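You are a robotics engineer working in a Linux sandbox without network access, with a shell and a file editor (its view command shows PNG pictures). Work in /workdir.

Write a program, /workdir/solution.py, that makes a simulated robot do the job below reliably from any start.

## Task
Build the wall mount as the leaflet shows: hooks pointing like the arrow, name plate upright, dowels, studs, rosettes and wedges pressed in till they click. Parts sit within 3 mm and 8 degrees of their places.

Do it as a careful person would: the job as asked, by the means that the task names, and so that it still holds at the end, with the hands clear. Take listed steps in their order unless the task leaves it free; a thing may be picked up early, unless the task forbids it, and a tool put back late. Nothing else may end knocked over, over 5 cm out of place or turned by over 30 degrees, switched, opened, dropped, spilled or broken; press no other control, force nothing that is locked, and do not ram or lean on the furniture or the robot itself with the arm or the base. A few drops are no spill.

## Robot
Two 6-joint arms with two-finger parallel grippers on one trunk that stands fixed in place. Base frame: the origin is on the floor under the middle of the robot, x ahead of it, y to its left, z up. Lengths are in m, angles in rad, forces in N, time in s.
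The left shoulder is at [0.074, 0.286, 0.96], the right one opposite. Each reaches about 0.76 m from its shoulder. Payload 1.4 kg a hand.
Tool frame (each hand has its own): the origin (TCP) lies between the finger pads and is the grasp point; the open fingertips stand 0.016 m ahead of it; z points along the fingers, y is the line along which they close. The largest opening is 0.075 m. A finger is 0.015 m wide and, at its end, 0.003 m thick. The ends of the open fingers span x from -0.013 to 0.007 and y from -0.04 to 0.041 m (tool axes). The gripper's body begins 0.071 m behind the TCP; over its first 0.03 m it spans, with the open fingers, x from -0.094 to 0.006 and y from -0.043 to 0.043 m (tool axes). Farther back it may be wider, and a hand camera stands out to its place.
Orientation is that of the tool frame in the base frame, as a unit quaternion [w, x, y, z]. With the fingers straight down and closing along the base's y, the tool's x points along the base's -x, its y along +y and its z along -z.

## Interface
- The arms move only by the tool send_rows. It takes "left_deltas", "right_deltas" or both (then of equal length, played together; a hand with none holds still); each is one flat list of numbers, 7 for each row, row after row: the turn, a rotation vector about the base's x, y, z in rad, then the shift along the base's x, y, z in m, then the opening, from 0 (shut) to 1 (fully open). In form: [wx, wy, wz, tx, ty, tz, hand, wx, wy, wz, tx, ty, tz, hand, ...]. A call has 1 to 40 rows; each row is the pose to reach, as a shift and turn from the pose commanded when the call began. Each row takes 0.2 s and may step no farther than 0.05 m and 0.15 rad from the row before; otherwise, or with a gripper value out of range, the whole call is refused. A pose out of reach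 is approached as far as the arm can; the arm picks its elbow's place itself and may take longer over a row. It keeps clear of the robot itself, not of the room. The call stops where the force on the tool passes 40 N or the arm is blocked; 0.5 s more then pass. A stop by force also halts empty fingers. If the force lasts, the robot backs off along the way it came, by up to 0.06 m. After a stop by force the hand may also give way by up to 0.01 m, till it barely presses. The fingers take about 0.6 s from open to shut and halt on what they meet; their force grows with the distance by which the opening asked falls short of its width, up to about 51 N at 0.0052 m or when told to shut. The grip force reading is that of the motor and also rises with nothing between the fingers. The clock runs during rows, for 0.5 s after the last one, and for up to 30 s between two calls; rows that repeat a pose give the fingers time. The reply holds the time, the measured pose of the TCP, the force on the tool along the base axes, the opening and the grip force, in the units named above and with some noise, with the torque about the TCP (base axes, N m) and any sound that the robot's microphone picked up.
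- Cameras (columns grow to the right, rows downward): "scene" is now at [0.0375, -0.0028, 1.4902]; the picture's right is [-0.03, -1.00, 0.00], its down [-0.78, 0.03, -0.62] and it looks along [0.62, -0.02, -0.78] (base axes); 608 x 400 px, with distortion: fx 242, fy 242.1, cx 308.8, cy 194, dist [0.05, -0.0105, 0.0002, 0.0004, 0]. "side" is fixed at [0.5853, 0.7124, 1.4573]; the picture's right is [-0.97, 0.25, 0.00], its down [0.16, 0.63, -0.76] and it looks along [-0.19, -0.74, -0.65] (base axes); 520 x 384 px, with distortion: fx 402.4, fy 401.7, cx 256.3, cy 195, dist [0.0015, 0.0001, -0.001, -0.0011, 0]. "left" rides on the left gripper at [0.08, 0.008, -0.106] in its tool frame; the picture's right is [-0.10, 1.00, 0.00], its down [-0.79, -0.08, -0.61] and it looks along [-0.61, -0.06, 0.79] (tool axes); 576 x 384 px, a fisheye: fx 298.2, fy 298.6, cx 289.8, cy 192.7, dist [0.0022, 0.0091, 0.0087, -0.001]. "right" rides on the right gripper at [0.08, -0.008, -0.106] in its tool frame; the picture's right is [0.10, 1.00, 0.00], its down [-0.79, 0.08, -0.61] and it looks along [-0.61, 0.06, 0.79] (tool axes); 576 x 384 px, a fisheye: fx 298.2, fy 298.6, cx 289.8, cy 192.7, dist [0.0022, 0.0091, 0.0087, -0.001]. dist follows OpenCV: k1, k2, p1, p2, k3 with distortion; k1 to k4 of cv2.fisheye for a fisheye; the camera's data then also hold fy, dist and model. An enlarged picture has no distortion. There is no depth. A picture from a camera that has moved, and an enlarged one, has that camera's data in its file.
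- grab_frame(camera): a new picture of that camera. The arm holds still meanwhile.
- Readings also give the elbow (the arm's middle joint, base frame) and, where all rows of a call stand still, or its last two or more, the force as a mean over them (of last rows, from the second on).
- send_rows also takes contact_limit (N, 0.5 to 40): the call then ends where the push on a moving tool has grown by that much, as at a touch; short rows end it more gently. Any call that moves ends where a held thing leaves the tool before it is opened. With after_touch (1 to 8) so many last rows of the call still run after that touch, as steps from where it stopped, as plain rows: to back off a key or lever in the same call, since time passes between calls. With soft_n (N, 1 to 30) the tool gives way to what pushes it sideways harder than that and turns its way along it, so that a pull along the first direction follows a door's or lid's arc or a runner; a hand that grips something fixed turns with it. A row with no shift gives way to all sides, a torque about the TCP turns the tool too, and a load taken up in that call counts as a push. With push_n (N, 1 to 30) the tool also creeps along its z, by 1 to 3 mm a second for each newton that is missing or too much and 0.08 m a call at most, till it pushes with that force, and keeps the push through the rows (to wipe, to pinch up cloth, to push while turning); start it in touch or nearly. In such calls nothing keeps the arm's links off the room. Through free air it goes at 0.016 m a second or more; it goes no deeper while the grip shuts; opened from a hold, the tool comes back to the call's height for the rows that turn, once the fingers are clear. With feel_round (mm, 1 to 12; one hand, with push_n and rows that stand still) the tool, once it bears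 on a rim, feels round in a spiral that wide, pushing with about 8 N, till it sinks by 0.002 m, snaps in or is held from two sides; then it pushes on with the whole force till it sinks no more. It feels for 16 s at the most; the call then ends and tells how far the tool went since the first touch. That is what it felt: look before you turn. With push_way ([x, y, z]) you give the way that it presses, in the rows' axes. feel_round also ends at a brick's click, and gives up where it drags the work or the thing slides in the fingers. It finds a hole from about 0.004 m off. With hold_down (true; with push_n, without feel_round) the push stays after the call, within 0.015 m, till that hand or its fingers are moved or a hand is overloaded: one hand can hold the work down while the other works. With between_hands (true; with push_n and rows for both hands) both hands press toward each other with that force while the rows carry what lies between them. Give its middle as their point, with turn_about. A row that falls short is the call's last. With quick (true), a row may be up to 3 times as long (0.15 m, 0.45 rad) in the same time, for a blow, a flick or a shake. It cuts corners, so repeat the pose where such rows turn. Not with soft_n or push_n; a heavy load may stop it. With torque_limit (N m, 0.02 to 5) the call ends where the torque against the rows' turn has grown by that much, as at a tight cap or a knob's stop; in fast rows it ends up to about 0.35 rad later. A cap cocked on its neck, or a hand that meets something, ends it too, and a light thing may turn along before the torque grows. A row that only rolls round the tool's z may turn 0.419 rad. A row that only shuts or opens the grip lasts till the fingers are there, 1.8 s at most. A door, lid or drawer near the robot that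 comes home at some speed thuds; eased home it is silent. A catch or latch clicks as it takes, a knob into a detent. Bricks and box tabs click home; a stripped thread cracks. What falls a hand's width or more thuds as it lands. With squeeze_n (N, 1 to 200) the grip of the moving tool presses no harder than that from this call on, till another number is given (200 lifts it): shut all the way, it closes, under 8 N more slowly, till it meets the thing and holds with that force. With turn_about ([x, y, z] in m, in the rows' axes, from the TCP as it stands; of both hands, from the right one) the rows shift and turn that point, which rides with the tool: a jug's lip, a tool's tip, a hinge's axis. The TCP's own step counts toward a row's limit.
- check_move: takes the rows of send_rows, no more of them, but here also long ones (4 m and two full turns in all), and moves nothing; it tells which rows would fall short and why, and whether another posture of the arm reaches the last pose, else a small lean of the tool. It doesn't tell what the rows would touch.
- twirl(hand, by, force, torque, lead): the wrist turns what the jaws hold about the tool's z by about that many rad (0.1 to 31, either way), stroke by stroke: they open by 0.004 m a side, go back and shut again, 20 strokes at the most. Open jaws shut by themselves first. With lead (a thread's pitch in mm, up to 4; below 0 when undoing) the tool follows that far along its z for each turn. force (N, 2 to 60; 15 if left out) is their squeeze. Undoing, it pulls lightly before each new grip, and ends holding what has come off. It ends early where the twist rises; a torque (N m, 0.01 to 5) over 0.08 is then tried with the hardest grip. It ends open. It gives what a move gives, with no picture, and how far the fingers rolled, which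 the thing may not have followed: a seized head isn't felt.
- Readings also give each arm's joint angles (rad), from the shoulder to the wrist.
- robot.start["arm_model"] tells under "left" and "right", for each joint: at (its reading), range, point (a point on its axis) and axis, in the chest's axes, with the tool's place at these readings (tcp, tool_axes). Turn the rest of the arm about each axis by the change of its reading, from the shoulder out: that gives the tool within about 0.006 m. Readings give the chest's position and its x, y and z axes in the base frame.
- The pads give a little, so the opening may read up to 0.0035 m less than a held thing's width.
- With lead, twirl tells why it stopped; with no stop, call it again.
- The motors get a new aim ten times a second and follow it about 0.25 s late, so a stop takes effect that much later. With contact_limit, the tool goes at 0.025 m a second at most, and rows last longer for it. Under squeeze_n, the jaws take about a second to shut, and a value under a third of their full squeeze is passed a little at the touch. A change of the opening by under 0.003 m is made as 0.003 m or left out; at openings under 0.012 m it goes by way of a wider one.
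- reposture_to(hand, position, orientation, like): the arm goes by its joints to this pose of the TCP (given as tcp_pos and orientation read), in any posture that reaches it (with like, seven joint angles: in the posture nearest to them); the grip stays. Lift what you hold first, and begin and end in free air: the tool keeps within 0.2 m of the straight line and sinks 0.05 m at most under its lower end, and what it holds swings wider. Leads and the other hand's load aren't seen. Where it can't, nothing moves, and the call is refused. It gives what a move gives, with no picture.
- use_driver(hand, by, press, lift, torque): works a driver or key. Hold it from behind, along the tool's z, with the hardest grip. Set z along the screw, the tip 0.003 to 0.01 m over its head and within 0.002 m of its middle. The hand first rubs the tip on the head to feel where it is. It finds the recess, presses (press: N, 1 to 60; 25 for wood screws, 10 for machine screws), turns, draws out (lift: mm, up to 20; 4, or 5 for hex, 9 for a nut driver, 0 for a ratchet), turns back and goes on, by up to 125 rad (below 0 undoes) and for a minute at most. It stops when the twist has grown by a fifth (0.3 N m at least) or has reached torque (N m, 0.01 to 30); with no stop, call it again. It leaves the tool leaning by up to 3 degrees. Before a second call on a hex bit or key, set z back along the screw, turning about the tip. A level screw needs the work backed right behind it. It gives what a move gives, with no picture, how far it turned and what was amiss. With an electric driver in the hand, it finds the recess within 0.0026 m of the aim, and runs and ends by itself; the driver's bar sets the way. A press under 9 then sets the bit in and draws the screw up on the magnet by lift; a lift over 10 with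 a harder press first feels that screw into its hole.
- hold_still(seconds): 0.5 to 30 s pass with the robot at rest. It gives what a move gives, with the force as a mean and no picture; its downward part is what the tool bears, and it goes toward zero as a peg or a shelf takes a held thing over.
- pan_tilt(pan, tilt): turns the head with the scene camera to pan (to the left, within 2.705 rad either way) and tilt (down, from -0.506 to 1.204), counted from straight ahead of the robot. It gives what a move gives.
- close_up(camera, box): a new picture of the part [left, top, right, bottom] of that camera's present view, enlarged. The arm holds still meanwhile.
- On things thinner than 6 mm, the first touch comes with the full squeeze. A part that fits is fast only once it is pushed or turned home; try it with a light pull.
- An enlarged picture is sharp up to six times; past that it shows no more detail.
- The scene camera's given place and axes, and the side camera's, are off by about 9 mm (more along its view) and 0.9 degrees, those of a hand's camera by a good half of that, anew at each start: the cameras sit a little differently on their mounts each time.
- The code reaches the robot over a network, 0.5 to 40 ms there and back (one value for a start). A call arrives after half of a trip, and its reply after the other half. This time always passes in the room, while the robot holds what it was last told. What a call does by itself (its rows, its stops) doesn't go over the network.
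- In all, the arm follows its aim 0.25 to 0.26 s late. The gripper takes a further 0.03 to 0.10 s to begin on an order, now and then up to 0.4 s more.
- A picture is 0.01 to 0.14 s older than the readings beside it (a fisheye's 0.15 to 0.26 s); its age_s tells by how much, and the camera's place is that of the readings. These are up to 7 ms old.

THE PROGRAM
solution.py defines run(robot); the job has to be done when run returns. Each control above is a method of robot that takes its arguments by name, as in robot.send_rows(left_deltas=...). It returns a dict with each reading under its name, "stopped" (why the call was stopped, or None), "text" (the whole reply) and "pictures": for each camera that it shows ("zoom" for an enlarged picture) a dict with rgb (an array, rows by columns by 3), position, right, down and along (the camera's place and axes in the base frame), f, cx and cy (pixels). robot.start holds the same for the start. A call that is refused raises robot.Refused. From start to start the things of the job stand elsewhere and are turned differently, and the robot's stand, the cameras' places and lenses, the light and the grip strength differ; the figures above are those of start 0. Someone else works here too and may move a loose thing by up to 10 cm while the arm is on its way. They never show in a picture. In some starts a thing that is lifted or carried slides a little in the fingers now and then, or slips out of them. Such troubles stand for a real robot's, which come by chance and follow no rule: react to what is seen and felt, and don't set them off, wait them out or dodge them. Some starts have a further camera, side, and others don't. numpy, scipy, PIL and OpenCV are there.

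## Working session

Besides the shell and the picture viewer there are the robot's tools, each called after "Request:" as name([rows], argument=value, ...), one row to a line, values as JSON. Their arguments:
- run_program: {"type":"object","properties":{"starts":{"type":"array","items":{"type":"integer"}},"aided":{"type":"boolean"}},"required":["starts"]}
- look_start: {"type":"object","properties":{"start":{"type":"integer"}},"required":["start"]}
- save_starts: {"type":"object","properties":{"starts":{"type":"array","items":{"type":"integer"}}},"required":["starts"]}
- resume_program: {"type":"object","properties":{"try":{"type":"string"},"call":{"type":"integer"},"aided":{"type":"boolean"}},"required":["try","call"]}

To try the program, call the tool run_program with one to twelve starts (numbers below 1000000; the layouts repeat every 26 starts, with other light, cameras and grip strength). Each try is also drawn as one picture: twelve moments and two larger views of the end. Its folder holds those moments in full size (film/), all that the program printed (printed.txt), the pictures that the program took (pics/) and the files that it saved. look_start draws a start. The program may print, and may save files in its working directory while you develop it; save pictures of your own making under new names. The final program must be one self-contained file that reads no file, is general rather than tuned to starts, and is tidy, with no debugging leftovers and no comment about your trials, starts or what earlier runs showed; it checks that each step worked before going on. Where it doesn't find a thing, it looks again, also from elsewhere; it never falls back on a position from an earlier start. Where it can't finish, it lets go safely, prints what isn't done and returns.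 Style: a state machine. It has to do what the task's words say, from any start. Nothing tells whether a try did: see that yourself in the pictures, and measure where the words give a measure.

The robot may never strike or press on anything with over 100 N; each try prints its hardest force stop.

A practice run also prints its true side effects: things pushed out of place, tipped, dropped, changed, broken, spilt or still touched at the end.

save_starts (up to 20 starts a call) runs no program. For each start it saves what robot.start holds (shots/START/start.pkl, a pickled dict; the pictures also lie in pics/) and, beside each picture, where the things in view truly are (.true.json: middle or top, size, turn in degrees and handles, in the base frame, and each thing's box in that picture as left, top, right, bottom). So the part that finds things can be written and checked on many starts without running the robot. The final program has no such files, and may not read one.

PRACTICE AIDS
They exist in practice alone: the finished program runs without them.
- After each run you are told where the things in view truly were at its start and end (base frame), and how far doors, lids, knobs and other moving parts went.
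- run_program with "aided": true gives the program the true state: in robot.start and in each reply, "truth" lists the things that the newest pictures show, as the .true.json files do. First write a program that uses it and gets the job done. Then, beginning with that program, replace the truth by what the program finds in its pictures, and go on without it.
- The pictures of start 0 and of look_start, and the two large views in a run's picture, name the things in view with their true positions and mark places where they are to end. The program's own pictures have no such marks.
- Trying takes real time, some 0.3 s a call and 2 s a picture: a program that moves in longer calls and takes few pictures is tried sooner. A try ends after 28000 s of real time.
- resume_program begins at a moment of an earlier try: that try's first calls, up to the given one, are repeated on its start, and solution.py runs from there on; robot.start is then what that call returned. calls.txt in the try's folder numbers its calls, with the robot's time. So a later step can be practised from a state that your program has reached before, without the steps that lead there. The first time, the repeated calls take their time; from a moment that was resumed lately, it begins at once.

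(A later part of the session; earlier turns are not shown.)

```bash
cd /workdir && cat src/50_arms.py src/05_dev.py; cat exp/wp2.py
```

```text
# ---------------------------------------------------------------- arms

LOWEST = np.array([-2.583, -1.536, 0.035, -1.536, 0.035, -2.059])
HIGHEST = np.array([3.019, 2.059, 3.054, 1.536, 3.107, 2.059])
SQUARE = np.array([0, 0, np.pi / 2, np.pi / 2, np.pi / 2, 0])
FULL_GAP = 0.075
# How far each joint gives, motor and gears together, for each newton metre.
GIVE = np.array([0.136, 0.176, 0.26, 0.45, 0.9, 0.136]) * DEG
MOST_LAG = np.repeat([6 * MM, 1.5 * DEG], 3)


def turns_about(axis, angles):
    cross = np.cross(np.eye(3), axis)
    angles = np.asarray(angles)[..., None, None]
    return np.eye(3) + np.sin(angles) * cross + (1 - np.cos(angles)) * (cross @ cross)


class Linkage:
    """The drawn geometry of one arm, in the base frame. Poses and joint angles may come in stacks."""

    def __init__(self, side):
        self.side = side
        self.axes = np.array([-EZ * side, EY, EY, EY, EX * side, EZ * side])
        self.points = np.array([(x, 0.3 * side, z) for x, z in (
            (0.06, 0.96), (0.08, 0.96), (0.08, 1.224), (0.325, 1.284), (0.325, 1.21), (0.325, 1.21))])
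        self.tool = tool_pose((0.281, 0.3 * side, 1.0437))

    def chain(self, q):
        """The joints' axes and places, and the tool's pose."""
        T = np.broadcast_to(np.eye(4), q.shape[:-1] + (4, 4))
        axes, points = [], []
        for k, (axis, point) in enumerate(zip(self.axes, self.points)):
            axes.append(T[..., :3, :3] @ axis)
            points.append(T[..., :3, :3] @ point + T[..., :3, 3])
            R = turns_about(axis, q[..., k] - SQUARE[k])
            T = T @ pose(point - R @ point, R)
        return np.stack(axes, -2), np.stack(points, -2), T @ self.tool

    def joints(self, T):
        """The joint angles for a tool pose; the elbow comes out straight where the pose is too far."""
        x, z = T[..., :3, 0], T[..., :3, 2]
        wrist = T[..., :3, :] @ WRIST - self.points[0]
        outward = unit(wrist * (1, 1, 0))
        pitch = np.arctan2((z * outward).sum(-1), -z[..., 2])
        far = (wrist * outward).sum(-1) - 0.02 - 0.074 * np.sin(pitch)
        high = wrist[..., 2] + 0.074 * np.cos(pitch)
        upper, lower = 0.264, np.hypot(0.245, 0.06)
        bend = np.arccos(np.clip((far ** 2 + high ** 2 - upper ** 2 - lower ** 2) / (2 * upper * lower), -1, 1))
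        shoulder = np.pi / 2 - np.arctan2(high, far) - np.arctan2(lower * np.sin(bend), upper + lower * np.cos(bend))
        elbow = bend + np.arctan2(0.06, 0.245)
        back = -np.cos(pitch)[..., None] * outward - np.sin(pitch)[..., None] * EZ
        swing = np.arcsin(np.clip((z * np.cross(EZ, outward)).sum(-1), -1, 1))
        roll = np.arctan2((x * np.cross(z, back)).sum(-1), (x * back).sum(-1))
        return np.stack([-self.side * np.arctan2(outward[..., 1], outward[..., 0]), shoulder, elbow,
                         np.pi - pitch - shoulder - elbow, np.pi / 2 + self.side * swing, -self.side * roll], -1)

    def loads(self, q):
        """The torques with which the arm's weight bears on its joints."""
        axes, points, tool = self.chain(q)
        weights = [(1, 1.3, points[..., 1:3, :].mean(-2)), (2, 1.0, points[..., 2:4, :].mean(-2)),
                   (3, 0.5, points[..., 3, :]), (4, 0.4, points[..., 4, :]),
                   (5, 0.7, tool[..., :3, :] @ np.array([-0.044, 0, -0.1, 1]))]
        return sum((np.cross(centre[..., None, :] - points, -9.8 * mass * EZ) * axes).sum(-1) * (np.arange(6) <= link)
                   for link, mass, centre in weights)


class Arm:
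    """One arm, with what its camera has shown about the errors of its readings.

    The errors are the joints' zeros, the joints' give under load, and a shift and turn of the arm's foot.
    """
    USUAL = np.r_[np.zeros(6), (0, 0.04, 0.05, 0.25, 0.8, 0), np.zeros(3), (0, -1, 0)] * DEG
    SPREAD = np.r_[np.array([1, 1, 1, 2.5, 2, 2.5, 0.001, 0.02, 0.04, 0.12, 0.25, 0.001]) * DEG, np.full(3, 0.012),
                   np.array([0.2, 0.4, 0.3]) * DEG]

    def __init__(self, hand):
        self.hand = hand
        self.side = 1 if hand == "left" else -1
        self.linkage = Linkage(self.side)
        self.errors = self.USUAL.copy()
        self.base = np.eye(4)
        self.mount, self.mount_known = np.eye(4), False
        self.sightings = []
        self.offset = self.lag = np.zeros(6)
        self.opening = 1.0
        self.commanded = self.read = self.q = self.gap = None

    def take_readings(self, reply):
        w, *vector = reply[self.hand + "_orientation"]
        self.read = pose(reply[self.hand + "_tcp_pos"], Rotation.from_quat([*vector, w]).as_matrix())
        self.q = self.linkage.joints(self.read)
        self.gap = reply[self.hand + "_finger_gap"]

    def pose_at(self, q, errors=None):
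        """Where the tool is in the work frame when the joints read q."""
        errors = self.errors if errors is None else errors
        true = q + errors[:6] + errors[6:12] * self.linkage.loads(q)
        return nudged(self.base, errors[12:], self.shoulder) @ self.linkage.chain(true)[2]

    @property
    def tool(self):
        """Where the tool is now, with the offset that the last look has shown."""
        return nudged(self.pose_at(self.q), self.offset)

    @property
    def aim(self):
        """Where the tool would be if the joints had reached their command."""
        return nudged(self.pose_at(self.linkage.joints(self.commanded)), self.offset)

    @property
    def calibrated(self):
        return len(self.sightings) >= 5

    @property
    def shoulder(self):
        return apply(self.base, self.linkage.points[0])

    @property
    def parked(self):
        """The readings at which the arm leaves the table to the other arm and to the head camera."""
        return self.linkage.joints(tool_pose((0.2, 0.43 * self.side, 1.04), 0.5 * self.side, 0.25))

    @property
    def platform(self):
        """The top corners of this arm's side of the robot's platform, shifted by the error of the readings there,
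        for it is by its readings that the robot keeps the hand away from it."""
        q = self.linkage.joints(tool_pose((0.33, 0.25 * self.side, 0.8), 0, 0.6))
        error = (self.pose_at(q) - self.base @ self.linkage.chain(q)[2])[:3] @ CAMERA
        return apply(self.base, box_corners((-0.2, 0.169), (-0.08 * self.side, 0.44 * self.side), [0.865])) + error

    def straight(self, A, B, stride):
        """The readings along a straight line of the tool."""
        far, turn = apart(A, B)
        shares = np.linspace(0, 1, int(max(far / stride, turn / 0.1)) + 2)[1:]
        return list(self.joints_for(np.array([nudged(between(A, B, share), -self.offset) for share in shares])))

    def raised(self, T, height):
        """T raised to a height, and moved to or from the shoulder as far as it takes to stay in reach."""
        return T if T[2, 3] >= height else self.within_reach(shifted(T, EZ * (height - T[2, 3])))

    def within_reach(self, T):
        inward = unit((self.shoulder - T[:3, 3]) * (1, 1, 0))
        poses = shifted(T, np.outer(np.outer(np.arange(60) * 5 * MM, (1, -1)), inward))
        return poses[(self.margin(poses) > 0.05).argmax()]

    def unloaded(self, T):
        """The readings at which the tool would be at T if the joints didn't give."""
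        return self.linkage.joints(inverse(nudged(self.base, self.errors[12:], self.shoulder)) @ T) - self.errors[:6]

    def joints_for(self, T):
        """The readings at which the tool is at T."""
        q = self.unloaded(T)
        return q - self.errors[6:12] * self.linkage.loads(q)

    def bearing(self, q, force):
        """The command with which the tool stays where the readings q put it, while it presses down with that force."""
        axes, points, tool = self.linkage.chain(q)
        torques = -force * np.cross(axes, apply(tool, EZ * TIP) - points)[:, 2]
        return q + torques * GIVE

    def margin(self, T):
        """The angle that is left to the nearest joint limit or to the wall with the tool at T; below zero out of reach."""
        q = self.unloaded(T)
        # The elbow is straight at 0.24 and has to keep some bend; more so where the wrist's error shortens the reach.
        q[..., 2] = LOWEST[2] - 0.21 + np.sqrt(np.maximum((q[..., 2] - 0.24) ** 2 - 3 * max(self.errors[3], 0), 0))
        return np.minimum(np.minimum(q - LOWEST, HIGHEST - q).min(-1), (T[..., 1, :] @ WRIST - WALL - 0.09) * 4)

    def make_up(self, goal, share):
        """Lets the next moves make up for that share of how far the tool has missed this goal."""
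        self.lag = np.clip(difference(self.aim, between(goal, self.tool, share)), -MOST_LAG, MOST_LAG)

    def run_up(self, goal, relief, cloud):
        """A shift up and aside from a goal that keeps a cloud of the tool's points clear of the relief and the tool in
        reach, and from which each of the big joints has some way to go, so that none of them sticks."""
        shifts = np.vstack([drum(0, 0, 5 * MM, [8 * MM]), EZ * 8 * MM])
        starts = shifted(goal, shifts)
        turns = np.abs(self.joints_for(starts) - self.joints_for(goal))[:, :3].min(1)
        room, margin = relief.clearance(apply(starts, cloud)), self.margin(starts)
        return shifts[(turns + 10 * np.minimum(room - 3 * MM, 0) + 0.2 * np.minimum(margin - 0.12, 0)).argmax()]

    def learn(self, tool):
        """Takes in that the tool has just been seen at this pose."""
        self.sightings.append((self.q, inverse(self.base) @ tool))
        q, seen = map(np.array, zip(*self.sightings[:10], *self.sightings[10:][-70:]))
        noise = np.repeat([0.7 * MM, 0.15 * DEG], 3)

        def misfit(x):
            off = difference(self.base @ seen, self.pose_at(q, self.USUAL + x * self.SPREAD)) / noise
            return np.r_[(off / (1 + (off / 3) ** 2) ** 0.25).ravel(), x]

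        start = (self.errors - self.USUAL) / self.SPREAD
        self.errors = self.USUAL + least_squares(misfit, start, max_nfev=8).x * self.SPREAD
import pickle, time, os  # dev
np.set_printoptions(precision=3, suppress=True, linewidth=220)  # dev
LOG = [None]  # dev
def log(*a):  # dev
    if LOG[0] is None: LOG[0] = open("log.txt", "w", buffering=1) if "runs" in os.getcwd() else __import__("sys").stdout  # dev
    __import__('builtins').print(*[round(float(v), 3) if isinstance(v, (float, np.floating)) else v for v in a], file=LOG[0])  # dev
def short(d): return "[%s | %s]" % (" ".join("%.1f" % v for v in d[:3] * 1000), " ".join("%.1f" % v for v in d[3:] / DEG))  # dev
CALLS = [0]; TRUTH = [None]; FAULTS = np.random.default_rng(); DROP = [False]  # dev
FAKE = [os.path.exists("/workdir/fake.txt") and "runs" in os.getcwd() and os.getcwd().split("start")[-1] in open("/workdir/fake.txt").read().split()]  # dev
def inject(rig, arm, poses):  # dev
    """Practice only: lets the part fall somewhere along a carry, as a slip would."""  # dev
    wanted, DROP[0] = DROP[0], False  # dev
    if not wanted or not os.path.exists("/workdir/inject.txt") or FAULTS.random() > eval(open("/workdir/inject.txt").read())[wanted]: return False  # dev
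    k = min(int(FAULTS.uniform(0.3, 0.95) * len(poses)), len(poses) - 3, 37); log("INJECT at row", k, "of", len(poses))  # dev
    steps = difference(np.array(poses[:k + 2]), arm.commanded)  # dev
    rig.call("send_rows", **{arm.hand + "_deltas": np.c_[steps[:, 3:], steps[:, :3], np.r_[np.zeros(k), [min(1, arm.gap / FULL_GAP + .15)] * 2]].ravel().tolist()})  # dev
    arm.commanded = arm.read; rig.set_gap(arm, 0); BEFORE["dropped"] = True; return True  # dev
def trace(control, arguments, rig):  # dev
    CALLS[0] += 1; r = rig.reply  # dev
    if r.get("truth") and arguments.get("camera") == "scene" and control == "grab_frame": TRUTH[0] = r["truth"]  # dev
    if control in ("grab_frame", "close_up"): return log("  #%d" % CALLS[0], control, arguments["camera"])  # dev
    extra = [l for l in r["text"].split("\n") if not l.startswith(("left", "right", "chest", "head", "clock", "truth", "stops so far"))]  # dev
    for a in rig.arms:  # dev
        rows = arguments.get(a.hand + "_deltas")  # dev
        if rows: log("  #%d t%.0f" % (CALLS[0], r["clock"]), a.hand, len(rows) // 7, {k: (np.round(v, 2).tolist()) for k, v in arguments.items() if "deltas" not in k} or "", "at", (a.pose_at(a.q)[:3, 3] * 1000).round(1), "F", r[a.hand + "_wrist_force"], "gap %.1f/%.0f" % (a.gap * 1000, r[a.hand + "_grip_force"]), *[e[:150] for e in extra[:2]])  # dev
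STARTED = time.time()  # dev
SAID = []  # dev
def print(*a, **k):  # dev
    if "runs" not in os.getcwd(): return __import__("builtins").print(*a, **k)  # dev
    log("SAY", *a); SAID.append(a)  # dev
    if str(a[0]).startswith(("Done", "Not done")): __import__("builtins").print(*a, "said", len(SAID) - 1, "calls", CALLS[0], "%.0f s" % (time.time() - STARTED))  # dev
BEFORE = {}  # dev
def give_up(job, kind):  # dev
    limit = float(open("/workdir/limit.txt").read()) if os.path.exists("/workdir/limit.txt") else 99  # dev
    if job.setbacks - BEFORE.setdefault(kind, job.setbacks) < limit: return False  # dev
    log("GIVE UP", kind.name); STAGES[:] = [s for s in STAGES if s[0].kind is not kind and kind not in [g.kind for g in s[0].guides]]; return True  # dev
def try_shove(job):  # dev
    part = job.transfer.part  # dev
    if not os.path.exists("/workdir/shove.txt") or not BEFORE.pop("dropped", None) or not part.seen_closely and FAULTS.random() > float(open("/workdir/shove.txt").read()): return False  # dev
    job.part = part; return True  # dev
def lean(T): return "%+.0f/%.0f" % (np.arccos(-T[2, 2]) / DEG * np.sign(-T[2, 0] + 1e-9), np.arctan2(-T[0, 1], T[1, 1]) / DEG)  # dev
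def snap(tag, view, items, scale=None, others=()):  # dev
    if "runs" not in os.getcwd(): return  # dev
    os.makedirs("dbg", exist_ok=True)  # dev
    scale = scale or (2 if view.fisheye else 1)  # dev
    im = cv2.resize(view.rgb, None, fx=scale, fy=scale, interpolation=cv2.INTER_CUBIC)  # dev
    for s, T in items:  # dev
        for u in view.project(outline(view, s, T, others).points):  # dev
            cv2.circle(im, (int((u[0] + .5) * scale * 16 - 8), int((u[1] + .5) * scale * 16 - 8)), 16, (0, 255, 0), -1, cv2.LINE_AA, 4)  # dev
    cv2.imwrite("dbg/%04d_%s.jpg" % (CALLS[0], tag), im[:, :, ::-1], [cv2.IMWRITE_JPEG_QUALITY, 85])  # dev
    if tag != "stock":  # dev
        names = {id(k.shape): k.name for k in KINDS} | {id(TRAY): "tray", id(LEAFLET): "leaflet"}  # dev
        named = lambda L: [(names.get(id(s)) or round(float(np.abs(s.corners[:, 1]).min() * 2000)), T) for s, T in L]  # dev
        with open("fits.pkl", "ab") as f: pickle.dump(dict(call=CALLS[0], tag=tag, shot=view.shot, pose=view.pose, items=named(items), others=named(others)), f)  # dev
class Keeper(pickle.Pickler):  # dev
    def persistent_id(self, o):  # dev
        if isinstance(o, Kind): return ("kind", KINDS.index(o))  # dev
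        if isinstance(o, Place): return ("place", PLACES.index(o))  # dev
        if isinstance(o, Arm): return ("arm", HANDS.index(o.hand))  # dev
        if isinstance(o, Part): return ("part", id(o), KINDS.index(o.kind), o.pose, o.place and PLACES.index(o.place), o.home, o.seen_closely, o.doubtful)  # dev
def checkpoint(job, state):  # dev
    if "runs" not in os.getcwd() or job.bench is None: return  # dev
    b = job.bench; tr = job.transfer and tuple(job.transfer._replace(source=tuple(job.transfer.source), target=tuple(job.transfer.target)))  # dev
    d = dict(state=state.name, call=CALLS[0], parts=b.parts, failures=b.failures, doubts=b.doubts, truth=TRUTH[0], leaflet=b.leaflet[0][1], head=job.rig.head.pose, shot=job.rig.head.picture, clicked=job.rig.clicked,  # dev
             arms=[{k: v for k, v in a.__dict__.items() if k != "linkage"} for a in job.rig.arms], arm=job.arm, part=job.part, transfer=tr, target=job.target and tuple(job.target), held=job.held, tries=dict(job.tries), setbacks=job.setbacks)  # dev
    with open("states.pkl", "ab") as f: Keeper(f).dump(d)  # dev
def load_state(job, folder, call, state=None):  # dev
    made = {}  # dev
    class Loader(pickle.Unpickler):  # dev
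        def persistent_load(self, p):  # dev
            if p[0] == "part":  # dev
                part = made.setdefault(p[1], Part(KINDS[p[2]], p[3])); part.pose, part.place, part.home, part.seen_closely = p[3], None if p[4] is None else PLACES[p[4]], p[5], p[6]; part.doubtful = len(p) > 7 and p[7]  # dev
                return part  # dev
            return {"kind": KINDS, "place": PLACES, "arm": job.rig.arms}[p[0]][p[1]]  # dev
    with open(folder + "/states.pkl", "rb") as f:  # dev
        while True:  # dev
            made.clear(); d = Loader(f).load()  # dev
            if d["call"] == call and state in (None, d["state"]): break  # dev
    for a, k in zip(job.rig.arms, d["arms"]):  # dev
        a.__dict__.update(k)  # dev
        if len(a.errors) == 15: a.errors = Arm.USUAL.copy(); q = a.q; a.q, T = a.sightings.pop(); a.learn(a.base @ T); a.learn(a.base @ T); a.q = q  # dev
    job.rig.head = View({**d["shot"], "rgb": np.zeros((400, 608, 3), np.uint8)}); job.rig.head.pose = d["head"]; job.rig.clicked = d["clicked"]  # dev
    job.bench = Bench(job.rig.arms, d["leaflet"]); job.bench.parts, job.bench.failures, job.bench.doubts, TRUTH[0] = d["parts"], d["failures"], d.get("doubts", []), d.get("truth")  # dev
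    t = d["transfer"]; job.transfer = t and Transfer(*t[:4], Station(*t[4]), Station(*t[5]), *t[6:])  # dev
    job.arm, job.part, job.target, job.held, job.tries, job.setbacks = d["arm"], d["part"], d["target"] and Station(*d["target"]), d["held"], Counter(d.get("tries", {})), d.get("setbacks", 0)  # dev
    CALLS[0] = call  # dev
    return State[d["state"]]  # dev
def resumed(job, state):  # dev
    if not os.path.exists("/workdir/resume.txt"): return state  # dev
    folder, call, *name = open("/workdir/resume.txt").read().split(); os.remove("/workdir/resume.txt")  # dev
    return load_state(job, "/workdir/runs/" + folder, int(call), *name)  # dev
def inspect(job):  # dev
    if job.held is not None or job.bench is None or os.path.exists("/workdir/noinspect.txt"): return  # dev
    for arm in job.rig.arms:  # dev
        view = job.look_from(arm, (-0.02, 0.06, 0.15), 0, 10)  # dev
        for part in job.bench.parts:  # dev
            if part.place and part.middle[1] * arm.side > -0.01 and job.shows(view, part):  # dev
                s, T = fit_at_rest(part, job.rig.look_closely(arm, view, part), job.hiding(view, part), [view]); log("   final", part.kind.name, short(difference(T, part.place.pose)), s)  # dev
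import re,glob,sys
for run in sorted(r for p in sys.argv[1:] for r in glob.glob(f'runs/{p}_*')):
    L=open(run+'/log.txt').read().split('\n== ')
    for b in L:
        if not b.startswith('PRESS'): continue
        kind=b.split()[1]
        m=re.search(r'press (\w+) (\S+) \[(.*)\]',b)
        if not m: continue
        p=[float(x) for x in m[3].split()]
        miss=re.findall(r'miss \[(\S+) (\S+) (\S+)',b)
        after=b[b.rfind('miss ['):].split('\n')
        rows=[l for l in after if 'contact_limit' in l]
        ats=[[float(x) for x in re.search(r'at \[(.*?)\]',l)[1].split()] for l in rows]
        print(run[5:].replace('_start',' '),kind[:3],m[1][0],m[2].ljust(8),'%6.1f %6.1f'%(p[0],p[1]),'n',len(miss),'miss',*miss[-1] if miss else '', '|',' '.join('%+.1f/%+.1f'%(a[0]-p[0],a[1]-p[1]) for a in ats),'CLICK' if 'snap' in b else 'no','STOP' if 'stopped' in b.lower() else '')
```

```bash
cd /workdir && for r in 021_start64 022_start83 023_start86 022_start87; do echo "=== $r"; awk '/^== PRESS wedge/{p=1} p' runs/$r/log.txt | grep -E "^==|press |placed|off by|refit|contact_limit.*(3[0-9]|2[0-9])|heard|SAY" | cut -c1-230 | head -60; done
```

```text
=== 021_start64
== PRESS wedge 1703 s, cpu 157, 458 MB
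press right +32/81 [20.798 76.075 71.944]
  #856 t1213 right 12 {'contact_limit': 15} at [22.3 73.9 84.7] F [-1.6, -1.3, 0.1] gap 0.0/42
  #858 t1216 right 11 {'contact_limit': 15} at [21.6 76.9 83.3] F [-1.8, -1.7, -0.2] gap 0.0/42
  #860 t1222 right 19 {'contact_limit': 31} at [24.6 78.5 73.3] F [3.9, 2.9, 1.6] gap 0.0/41
  #861 t1227 right 14 {'contact_limit': 36} at [25.4 78.4 72.7] F [0.5, 0.5, 0.7] gap 0.0/42
  #862 t1234 right 14 {'contact_limit': 36} at [24.  78.9 72.4] F [0.7, 0.9, 1.4] gap 0.0/42
== CHECK wedge 1748 s, cpu 158, 458 MB
refit wedge [0.1 0.3 -6.4 | 0.4 -0.2 0.0] 0.888 at [28.6 75.3 20.4]
off by [0.1 0.3 1.4 | 0.4 -0.2 0.0]
placed wedge [0.0 0.0 1.4 | 0.0 0.0 0.0] home False
== PLAN wedge 1750 s, cpu 158, 458 MB
== PRESS wedge 1750 s, cpu 158, 458 MB
press right +32/81 [21.798 76.075 71.944]
  #869 t1242 right 12 {'contact_limit': 15} at [23.4 74.8 78.2] F [-0.8, -0.9, 0.2] gap 0.0/41
  #871 t1247 right 17 {'contact_limit': 31} at [26.3 74.3 73. ] F [-2.3, -0.2, 0.6] gap 0.0/42
  #872 t1253 right 14 {'contact_limit': 36} at [26.5 74.  73.3] F [-1.1, 0.2, 0.0] gap 0.0/42
  #873 t1259 right 14 {'contact_limit': 36} at [26.8 75.6 72.6] F [-3.7, -1.8, 0.7] gap 0.0/41
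== CHECK wedge 1792 s, cpu 159, 458 MB
refit wedge [0.1 0.3 -0.0 | 0.3 -0.2 -0.0] 0.864 at [28.6 75.3 20.4]
off by [0.1 0.3 1.4 | 0.3 -0.2 -0.0]
placed wedge [0.0 0.0 1.4 | 0.0 0.0 0.0] home False
== PLAN wedge 1794 s, cpu 159, 458 MB
== PRESS wedge 1794 s, cpu 159, 458 MB
press right +32/81 [19.798 76.075 71.944]
  #880 t1268 right 12 {'contact_limit': 15} at [20.6 76.3 79.3] F [-0.6, 0.3, 0.9] gap 0.0/42
  #882 t1273 right 17 {'contact_limit': 31} at [22.8 77.9 72.8] F [2.1, 1.2, 1.3] gap 0.0/42
  #883 t1278 right 14 {'contact_limit': 36} at [23.1 78.3 72.7] F [-1.9, -0.4, -0.6] gap 0.0/42
  #884 t1285 right 14 {'contact_limit': 36} at [23.3 78.3 72.9] F [1.8, 0.7, 1.2] gap 0.0/42
== CHECK wedge 1835 s, cpu 160, 458 MB
refit wedge [0.1 0.4 0.0 | 0.4 -0.2 0.0] 0.89 at [28.6 75.4 20.4]
off by [0.1 0.4 1.4 | 0.4 -0.2 0.0]
placed wedge [0.0 0.0 1.4 | 0.0 0.0 0.0] home False
== PLAN wedge 1837 s, cpu 160, 458 MB
== PRESS wedge 1837 s, cpu 160, 458 MB
press left +47/-79 [24.307 81.255 71.151]
  #891 t1304 left 12 {'contact_limit': 15} at [25.4 82.  77. ] F [1.1, -0.8, 0.6] gap 0.0/40
  #893 t1307 left 11 {'contact_limit': 15} at [26.6 82.3 74.9] F [-2.0, 0.8, 0.4] gap 0.0/41
  #895 t1312 left 16 {'contact_limit': 31} at [27.5 81.9 72.3] F [-1.6, 0.5, -0.8] gap 0.0/40
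  #896 t1318 left 14 {'contact_limit': 36} at [28.9 81.7 72.6] F [3.8, -1.0, -0.5] gap 0.0/40
  #897 t1324 left 14 {'contact_limit': 36} at [29.3 81.7 71.3] F [0.3, -0.3, -0.1] gap 0.0/41 heard: snap
placed wedge clicked
== SURVEY wedge 1887 s, cpu 161, 458 MB
== PLAN None 1895 s, cpu 163, 459 MB
== APPROACH wedge 1895 s, cpu 164, 459 MB
refit wedge [0.1 0.3 0.5 | -0.1 -1.3 -0.3] 0.744 at [  65.2 -378.     0.5]
  #908 t1343 right 7 {'contact_limit': 20} at [  40.9 -378.1   55.5] F [-0.9, 0.5, -0.2] gap 31.9/0
refit wedge [-0.1 -0.1 0.1 | -0.1 -0.1 -0.0] 0.927 at [  65.  -378.1    0.6]
== GRASP wedge 1904 s, cpu 164, 459 MB
  #911 t1346 right 9 {'contact_limit': 15} at [  51.5 -377.8   41.8] F [0.4, -0.2, 0.1] gap 31.9/0
== CARRY wedge 1907 s, cpu 164, 459 MB
== ALIGN wedge 1911 s, cpu 165, 459 MB
== ENTER wedge 1931 s, cpu 165, 459 MB
== RELEASE wedge 1937 s, cpu 165, 459 MB
== PRESS wedge 1938 s, cpu 165, 459 MB
press right +15/-90 [ 23.044 -76.     70.96 ]
  #930 t1376 right 12 {'contact_limit': 15} at [ 23.  -77.2  83.4] F [-1.3, -1.1, 0.2] gap 0.0/42
  #932 t1379 right 11 {'contact_limit': 15} at [ 23.8 -74.5  81.7] F [-1.6, -0.6, -1.0] gap 0.0/41
  #934 t1384 right 19 {'contact_limit': 31} at [ 24.4 -72.4  70.8] F [0.3, -0.2, 2.8] gap 0.0/42 heard: snap
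placed wedge clicked
=== 022_start83
== PRESS wedge 2191 s, cpu 164, 469 MB
press left +15/90 [23.044 76.    70.96 ]
  #913 t1286 left 12 {'contact_limit': 15} at [23.3 78.6 82.9] F [-0.3, 1.0, 0.3] gap 0.0/44
  #915 t1289 left 11 {'contact_limit': 15} at [22.9 73.6 81.3] F [1.4, -0.7, 0.1] gap 0.0/44
  #917 t1294 left 19 {'contact_limit': 31} at [22.7 72.4 71.6] F [1.3, 0.5, 1.8] gap 0.0/44 heard: snap
placed wedge clicked
== SURVEY wedge 2213 s, cpu 165, 469 MB
== PLAN None 2220 s, cpu 167, 471 MB
== APPROACH wedge 2220 s, cpu 168, 471 MB
refit wedge [0.3 0.1 0.5 | 0.0 -1.1 0.4] 0.598 at [  65.4 -378.     0.5]
  #928 t1312 right 7 {'contact_limit': 20} at [  43.8 -377.3   56.7] F [-0.3, -0.5, -0.1] gap 32.1/0
refit wedge [-0.7 -0.0 0.3 | -0.0 0.0 -0.1] 0.833 at [  64.7 -378.     0.8]
== GRASP wedge 2230 s, cpu 169, 471 MB
  #931 t1315 right 10 {'contact_limit': 15} at [  59.8 -376.8   36.3] F [-2.5, -0.7, 0.0] gap 32.1/0
  #933 t1318 right 10 {'contact_limit': 15} at [  59.3 -375.7   34.6] F [-1.8, -0.3, 0.0] gap 32.1/0
== CARRY wedge 2237 s, cpu 169, 471 MB
== ALIGN wedge 2243 s, cpu 169, 471 MB
  #940 t1329 right 11 {'contact_limit': 12} at [-152.2    0.    38. ] F [-0.8, -0.1, 0.4] gap 17.1/57
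  #943 t1332 right 11 {'contact_limit': 12} at [-150.9    0.5   35.8] F [0.8, 0.0, -0.4] gap 17.1/58
== ENTER wedge 2255 s, cpu 170, 471 MB
== PUSH wedge 2255 s, cpu 170, 471 MB
  #946 t1335 right 8 {'contact_limit': 16} at [-150.8   -0.3   33.4] F [0.6, 0.8, 3.1] gap 17.1/57
== RELEASE wedge 2261 s, cpu 170, 471 MB
== CHECK wedge 2263 s, cpu 170, 471 MB
refit wedge [-1.0 0.1 0.8 | 0.2 -0.7 0.3] 0.784 at [-146.5    0.7    0.8]
== SURVEY wedge 2265 s, cpu 171, 471 MB
== PLAN None 2273 s, cpu 173, 473 MB
== APPROACH wedge 2274 s, cpu 173, 473 MB
refit wedge [-0.2 -0.0 0.3 | -0.3 0.1 -1.1] 0.878 at [-146.8    0.7    1.1]
  #961 t1356 left 7 {'contact_limit': 20} at [-171.9    3.6   54.3] F [0.1, 0.0, 1.1] gap 32.1/0
refit wedge [0.3 0.0 -0.4 | -0.1 -0.2 -0.4] 0.805 at [-146.5    0.7    0.7]
== GRASP wedge 2284 s, cpu 174, 473 MB
  #964 t1358 left 9 {'contact_limit': 15} at [-161.     2.1   41.9] F [-0.8, 0.1, 0.1] gap 32.1/0
  #966 t1361 left 10 {'contact_limit': 15} at [-160.6    1.2   41.3] F [0.2, -0.1, 0.9] gap 32.1/0
== CARRY wedge 2293 s, cpu 175, 473 MB
== ALIGN wedge 2297 s, cpu 175, 473 MB
== ENTER wedge 2313 s, cpu 175, 473 MB
== RELEASE wedge 2318 s, cpu 175, 473 MB
== PRESS wedge 2321 s, cpu 175, 473 MB
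press left +33/-82 [ 19.627 -77.331  71.36 ]
  #983 t1388 left 12 {'contact_limit': 15} at [ 20.8 -78.1  80.7] F [-1.1, 1.4, 0.8] gap 0.0/44
  #985 t1394 left 18 {'contact_limit': 31} at [ 21.2 -77.5  71.5] F [-0.2, 1.1, -0.6] gap 0.0/44
  #986 t1399 left 14 {'contact_limit': 36} at [ 24.2 -77.2  71.3] F [-1.1, 0.5, 0.4] gap 0.0/44
  #987 t1405 left 14 {'contact_limit': 36} at [ 22.8 -76.9  71.7] F [-0.3, 0.0, -0.3] gap 0.0/44
== CHECK wedge 2373 s, cpu 176, 473 MB
refit wedge [0.0 0.9 -4.2 | 0.0 -2.0 0.4] 0.594 at [ 28.5 -74.1  20.7]
off by [0.0 0.9 1.7 | 0.0 -2.0 0.4]
placed wedge [0.0 0.0 1.7 | 0.0 0.0 0.0] home False
== PLAN wedge 2376 s, cpu 177, 473 MB
== PRESS wedge 2376 s, cpu 177, 473 MB
press left +33/-82 [ 20.627 -77.331  71.36 ]
  #994 t1414 left 12 {'contact_limit': 15} at [ 23.  -76.3  78.7] F [-2.4, 0.5, 0.0] gap 0.0/44
  #996 t1419 left 17 {'contact_limit': 31} at [ 24.7 -76.8  71.8] F [4.1, -2.3, 2.4] gap 0.0/44
  #997 t1425 left 14 {'contact_limit': 36} at [ 24.9 -76.5  71.3] F [-1.7, 0.9, 0.9] gap 0.0/44 heard: snap
placed wedge clicked
== SURVEY wedge 2411 s, cpu 177, 473 MB
== PLAN None 2418 s, cpu 179, 473 MB
== FINISH None 2418 s, cpu 179, 473 MB
SAY Done.
=== 023_start86
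== PRESS wedge 2298 s, cpu 210, 483 MB
press left +15/90 [23.044 76.    70.96 ]
  #954 t1380 left 12 {'contact_limit': 15} at [23.8 77.8 82.2] F [0.6, 0.0, -0.3] gap 0.0/46
  #956 t1384 left 11 {'contact_limit': 15} at [24.2 73.3 82.6] F [-1.8, 0.7, -0.3] gap 0.0/46
  #958 t1389 left 19 {'contact_limit': 31} at [24.1 73.7 71.3] F [-1.7, -0.3, 0.6] gap 0.0/46 heard: snap
placed wedge clicked
== SURVEY wedge 2328 s, cpu 210, 483 MB
== PLAN None 2337 s, cpu 212, 483 MB
== APPROACH wedge 2338 s, cpu 214, 483 MB
refit wedge [0.5 0.1 0.3 | 0.2 -1.2 -0.1] 0.653 at [  65.6 -378.     0.3]
  #969 t1407 right 7 {'contact_limit': 20} at [  46.3 -377.9   57.2] F [1.3, -0.2, -0.4] gap 31.9/0
refit wedge [-0.2 0.1 0.3 | 0.1 -0.4 0.1] 0.738 at [  65.5 -377.8    0.6]
== GRASP wedge 2351 s, cpu 214, 483 MB
  #972 t1410 right 10 {'contact_limit': 15} at [  59.2 -378.3   41.7] F [-3.0, 0.4, 0.4] gap 31.9/0
  #974 t1413 right 10 {'contact_limit': 15} at [  59.2 -378.5   39.7] F [-2.8, 0.7, -0.2] gap 31.9/0
== CARRY wedge 2359 s, cpu 215, 483 MB
== ALIGN wedge 2369 s, cpu 215, 483 MB
== ENTER wedge 2386 s, cpu 216, 483 MB
== PUSH wedge 2386 s, cpu 216, 483 MB
  #987 t1430 right 8 {'contact_limit': 16} at [-152.3    2.    39. ] F [0.2, 1.0, 1.5] gap 16.9/60
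== RELEASE wedge 2392 s, cpu 216, 483 MB
== CHECK wedge 2395 s, cpu 216, 483 MB
refit wedge [-0.2 0.0 0.6 | 0.0 0.4 0.7] 0.783 at [-147.1    2.3    0.6]
== SURVEY wedge 2397 s, cpu 216, 483 MB
== PLAN None 2408 s, cpu 218, 490 MB
== APPROACH wedge 2409 s, cpu 219, 490 MB
refit wedge [-0.1 0.1 0.2 | -0.0 -0.9 -0.4] 0.866 at [-147.1    2.4    0.8]
  #1002 t1452 left 8 {'contact_limit': 20} at [-170.4    2.7   54.8] F [0.1, -0.1, 0.2] gap 32.0/0
refit wedge [0.2 -0.0 -0.2 | -0.0 -0.3 -0.2] 0.921 at [-147.     2.3    0.6]
== GRASP wedge 2422 s, cpu 220, 490 MB
  #1005 t1454 left 9 {'contact_limit': 15} at [-161.5    4.1   42.3] F [-0.2, 0.7, 0.2] gap 32.0/0
  #1007 t1457 left 10 {'contact_limit': 15} at [-160.3    2.7   41.2] F [-0.5, -0.3, 0.6] gap 32.0/0
== CARRY wedge 2431 s, cpu 221, 490 MB
== ALIGN wedge 2436 s, cpu 221, 490 MB
== ENTER wedge 2452 s, cpu 221, 490 MB
== RELEASE wedge 2459 s, cpu 221, 490 MB
== PRESS wedge 2461 s, cpu 221, 490 MB
press left +32/-81 [ 20.798 -76.075  71.944]
  #1024 t1484 left 12 {'contact_limit': 15} at [ 22.  -74.2  84.4] F [0.0, 0.9, 0.6] gap 0.0/46
  #1026 t1488 left 11 {'contact_limit': 15} at [ 20.2 -77.8  82.8] F [0.5, 0.6, -0.5] gap 0.0/46
  #1028 t1493 left 19 {'contact_limit': 31} at [ 23.9 -77.9  73.5] F [1.3, -0.5, 1.1] gap 0.0/46
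  #1029 t1498 left 14 {'contact_limit': 36} at [ 25.4 -78.2  73.3] F [0.8, -1.0, 1.2] gap 0.0/46
  #1030 t1505 left 14 {'contact_limit': 36} at [ 26.1 -78.2  73.1] F [2.7, -0.1, 1.8] gap 0.0/47
== CHECK wedge 2536 s, cpu 222, 490 MB
refit wedge [0.0 -0.4 -5.9 | -0.3 -0.1 -0.4] 0.877 at [ 28.5 -75.4  20.8]
off by [0.0 -0.4 1.8 | -0.3 -0.1 -0.4]
placed wedge [0.0 0.0 1.8 | 0.0 0.0 0.0] home False
== PLAN wedge 2538 s, cpu 222, 490 MB
== PRESS wedge 2538 s, cpu 222, 490 MB
press left +33/-82 [ 20.627 -77.331  71.36 ]
  #1037 t1514 left 12 {'contact_limit': 15} at [ 20.8 -77.1  76.7] F [-4.6, 2.2, 0.7] gap 0.0/46
  #1039 t1517 left 11 {'contact_limit': 15} at [ 21.2 -77.   77.6] F [-0.3, 1.1, -0.1] gap 0.0/46
  #1041 t1520 left 11 {'contact_limit': 15} at [ 21.5 -76.   75.8] F [-2.5, 1.6, 0.7] gap 0.0/46
  #1043 t1525 left 16 {'contact_limit': 31} at [ 25.1 -76.7  72.6] F [2.1, -1.7, 3.1] gap 0.0/46
  #1044 t1530 left 14 {'contact_limit': 36} at [ 24.9 -76.7  71.8] F [2.3, -1.5, 0.8] gap 0.0/46
  #1045 t1537 left 14 {'contact_limit': 36} at [ 27.4 -76.   71.4] F [1.7, -1.3, 0.6] gap 0.0/46
== CHECK wedge 2616 s, cpu 223, 490 MB
refit wedge [0.8 0.5 4.3 | 0.3 0.6 0.1] 0.227 at [ 29.3 -74.5  25.1]
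SAY The wedge is not where it was taken to be.
== SURVEY wedge 2620 s, cpu 225, 490 MB
=== 022_start87
== PRESS wedge 1948 s, cpu 143, 467 MB
press right +33/82 [ 19.627 -72.669  71.36 ]
  #774 t1117 right 12 {'contact_limit': 15} at [ 20.4 -71.   83. ] F [-2.5, -1.0, 0.2] gap 0.0/39
  #776 t1122 right 19 {'contact_limit': 31} at [ 23.  -70.7  72.5] F [2.3, 0.3, 1.2] gap 0.0/39
  #777 t1128 right 14 {'contact_limit': 36} at [ 23.3 -70.6  71.8] F [1.9, 0.8, 0.6] gap 0.0/39 heard: snap
placed wedge clicked
== SURVEY wedge 1982 s, cpu 143, 467 MB
== PLAN None 1989 s, cpu 145, 467 MB
== APPROACH wedge 1990 s, cpu 146, 467 MB
refit wedge [-0.4 0.1 0.2 | -0.2 -0.3 0.1] 0.666 at [  -5.2 -378.     0.2]
  #788 t1147 right 7 {'contact_limit': 20} at [ -13.7 -378.8   63. ] F [0.7, 0.2, 0.2] gap 31.9/0
refit wedge [0.6 0.0 0.5 | 0.0 -0.9 -0.2] 0.63 at [  -4.6 -378.     0.7]
== GRASP wedge 2001 s, cpu 147, 467 MB
  #791 t1150 right 10 {'contact_limit': 15} at [  -8.9 -379.6   40.8] F [-0.4, -0.2, -0.2] gap 31.9/0
== CARRY wedge 2005 s, cpu 147, 467 MB
== ALIGN wedge 2009 s, cpu 147, 467 MB
== ENTER wedge 2016 s, cpu 148, 467 MB
== PUSH wedge 2016 s, cpu 148, 467 MB
== RELEASE wedge 2022 s, cpu 148, 467 MB
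== CHECK wedge 2024 s, cpu 148, 467 MB
refit wedge [-0.1 0.0 0.5 | -0.6 0.9 0.2] 0.672 at [-146.     0.2    0.5]
== SURVEY wedge 2026 s, cpu 148, 467 MB
== PLAN None 2035 s, cpu 150, 471 MB
== APPROACH wedge 2036 s, cpu 151, 471 MB
refit wedge [0.1 -0.0 0.2 | 0.8 -1.3 -0.2] 0.831 at [-146.     0.2    0.8]
  #816 t1183 left 8 {'contact_limit': 20} at [-166.6  -12.3   55. ] F [-0.3, 0.6, 1.2] gap 33.1/0
refit wedge [-0.1 -0.1 -0.0 | 0.1 -0.1 -0.2] 0.909 at [-146.1    0.1    0.7]
== GRASP wedge 2046 s, cpu 151, 471 MB
  #819 t1186 left 9 {'contact_limit': 15} at [-159.1   -8.1   42.5] F [0.0, 0.6, 1.1] gap 33.1/0
  #821 t1189 left 10 {'contact_limit': 15} at [-159.    -6.1   41.4] F [-1.0, 0.2, 0.1] gap 33.1/0
== CARRY wedge 2053 s, cpu 152, 471 MB
== ALIGN wedge 2058 s, cpu 152, 471 MB
== ENTER wedge 2071 s, cpu 152, 471 MB
== RELEASE wedge 2077 s, cpu 152, 471 MB
== PRESS wedge 2079 s, cpu 152, 471 MB
press left +15/90 [23.044 76.    70.96 ]
  #838 t1216 left 12 {'contact_limit': 15} at [23.2 76.8 83.3] F [0.8, -0.3, 0.5] gap 0.0/39
  #840 t1221 left 19 {'contact_limit': 31} at [24.4 75.8 70.9] F [-3.3, 0.7, 0.8] gap 0.0/39 heard: snap
placed wedge clicked
== SURVEY wedge 2098 s, cpu 153, 471 MB
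== PLAN None 2105 s, cpu 155, 471 MB
== FINISH None 2105 s, cpu 155, 471 MB
SAY Done.
```

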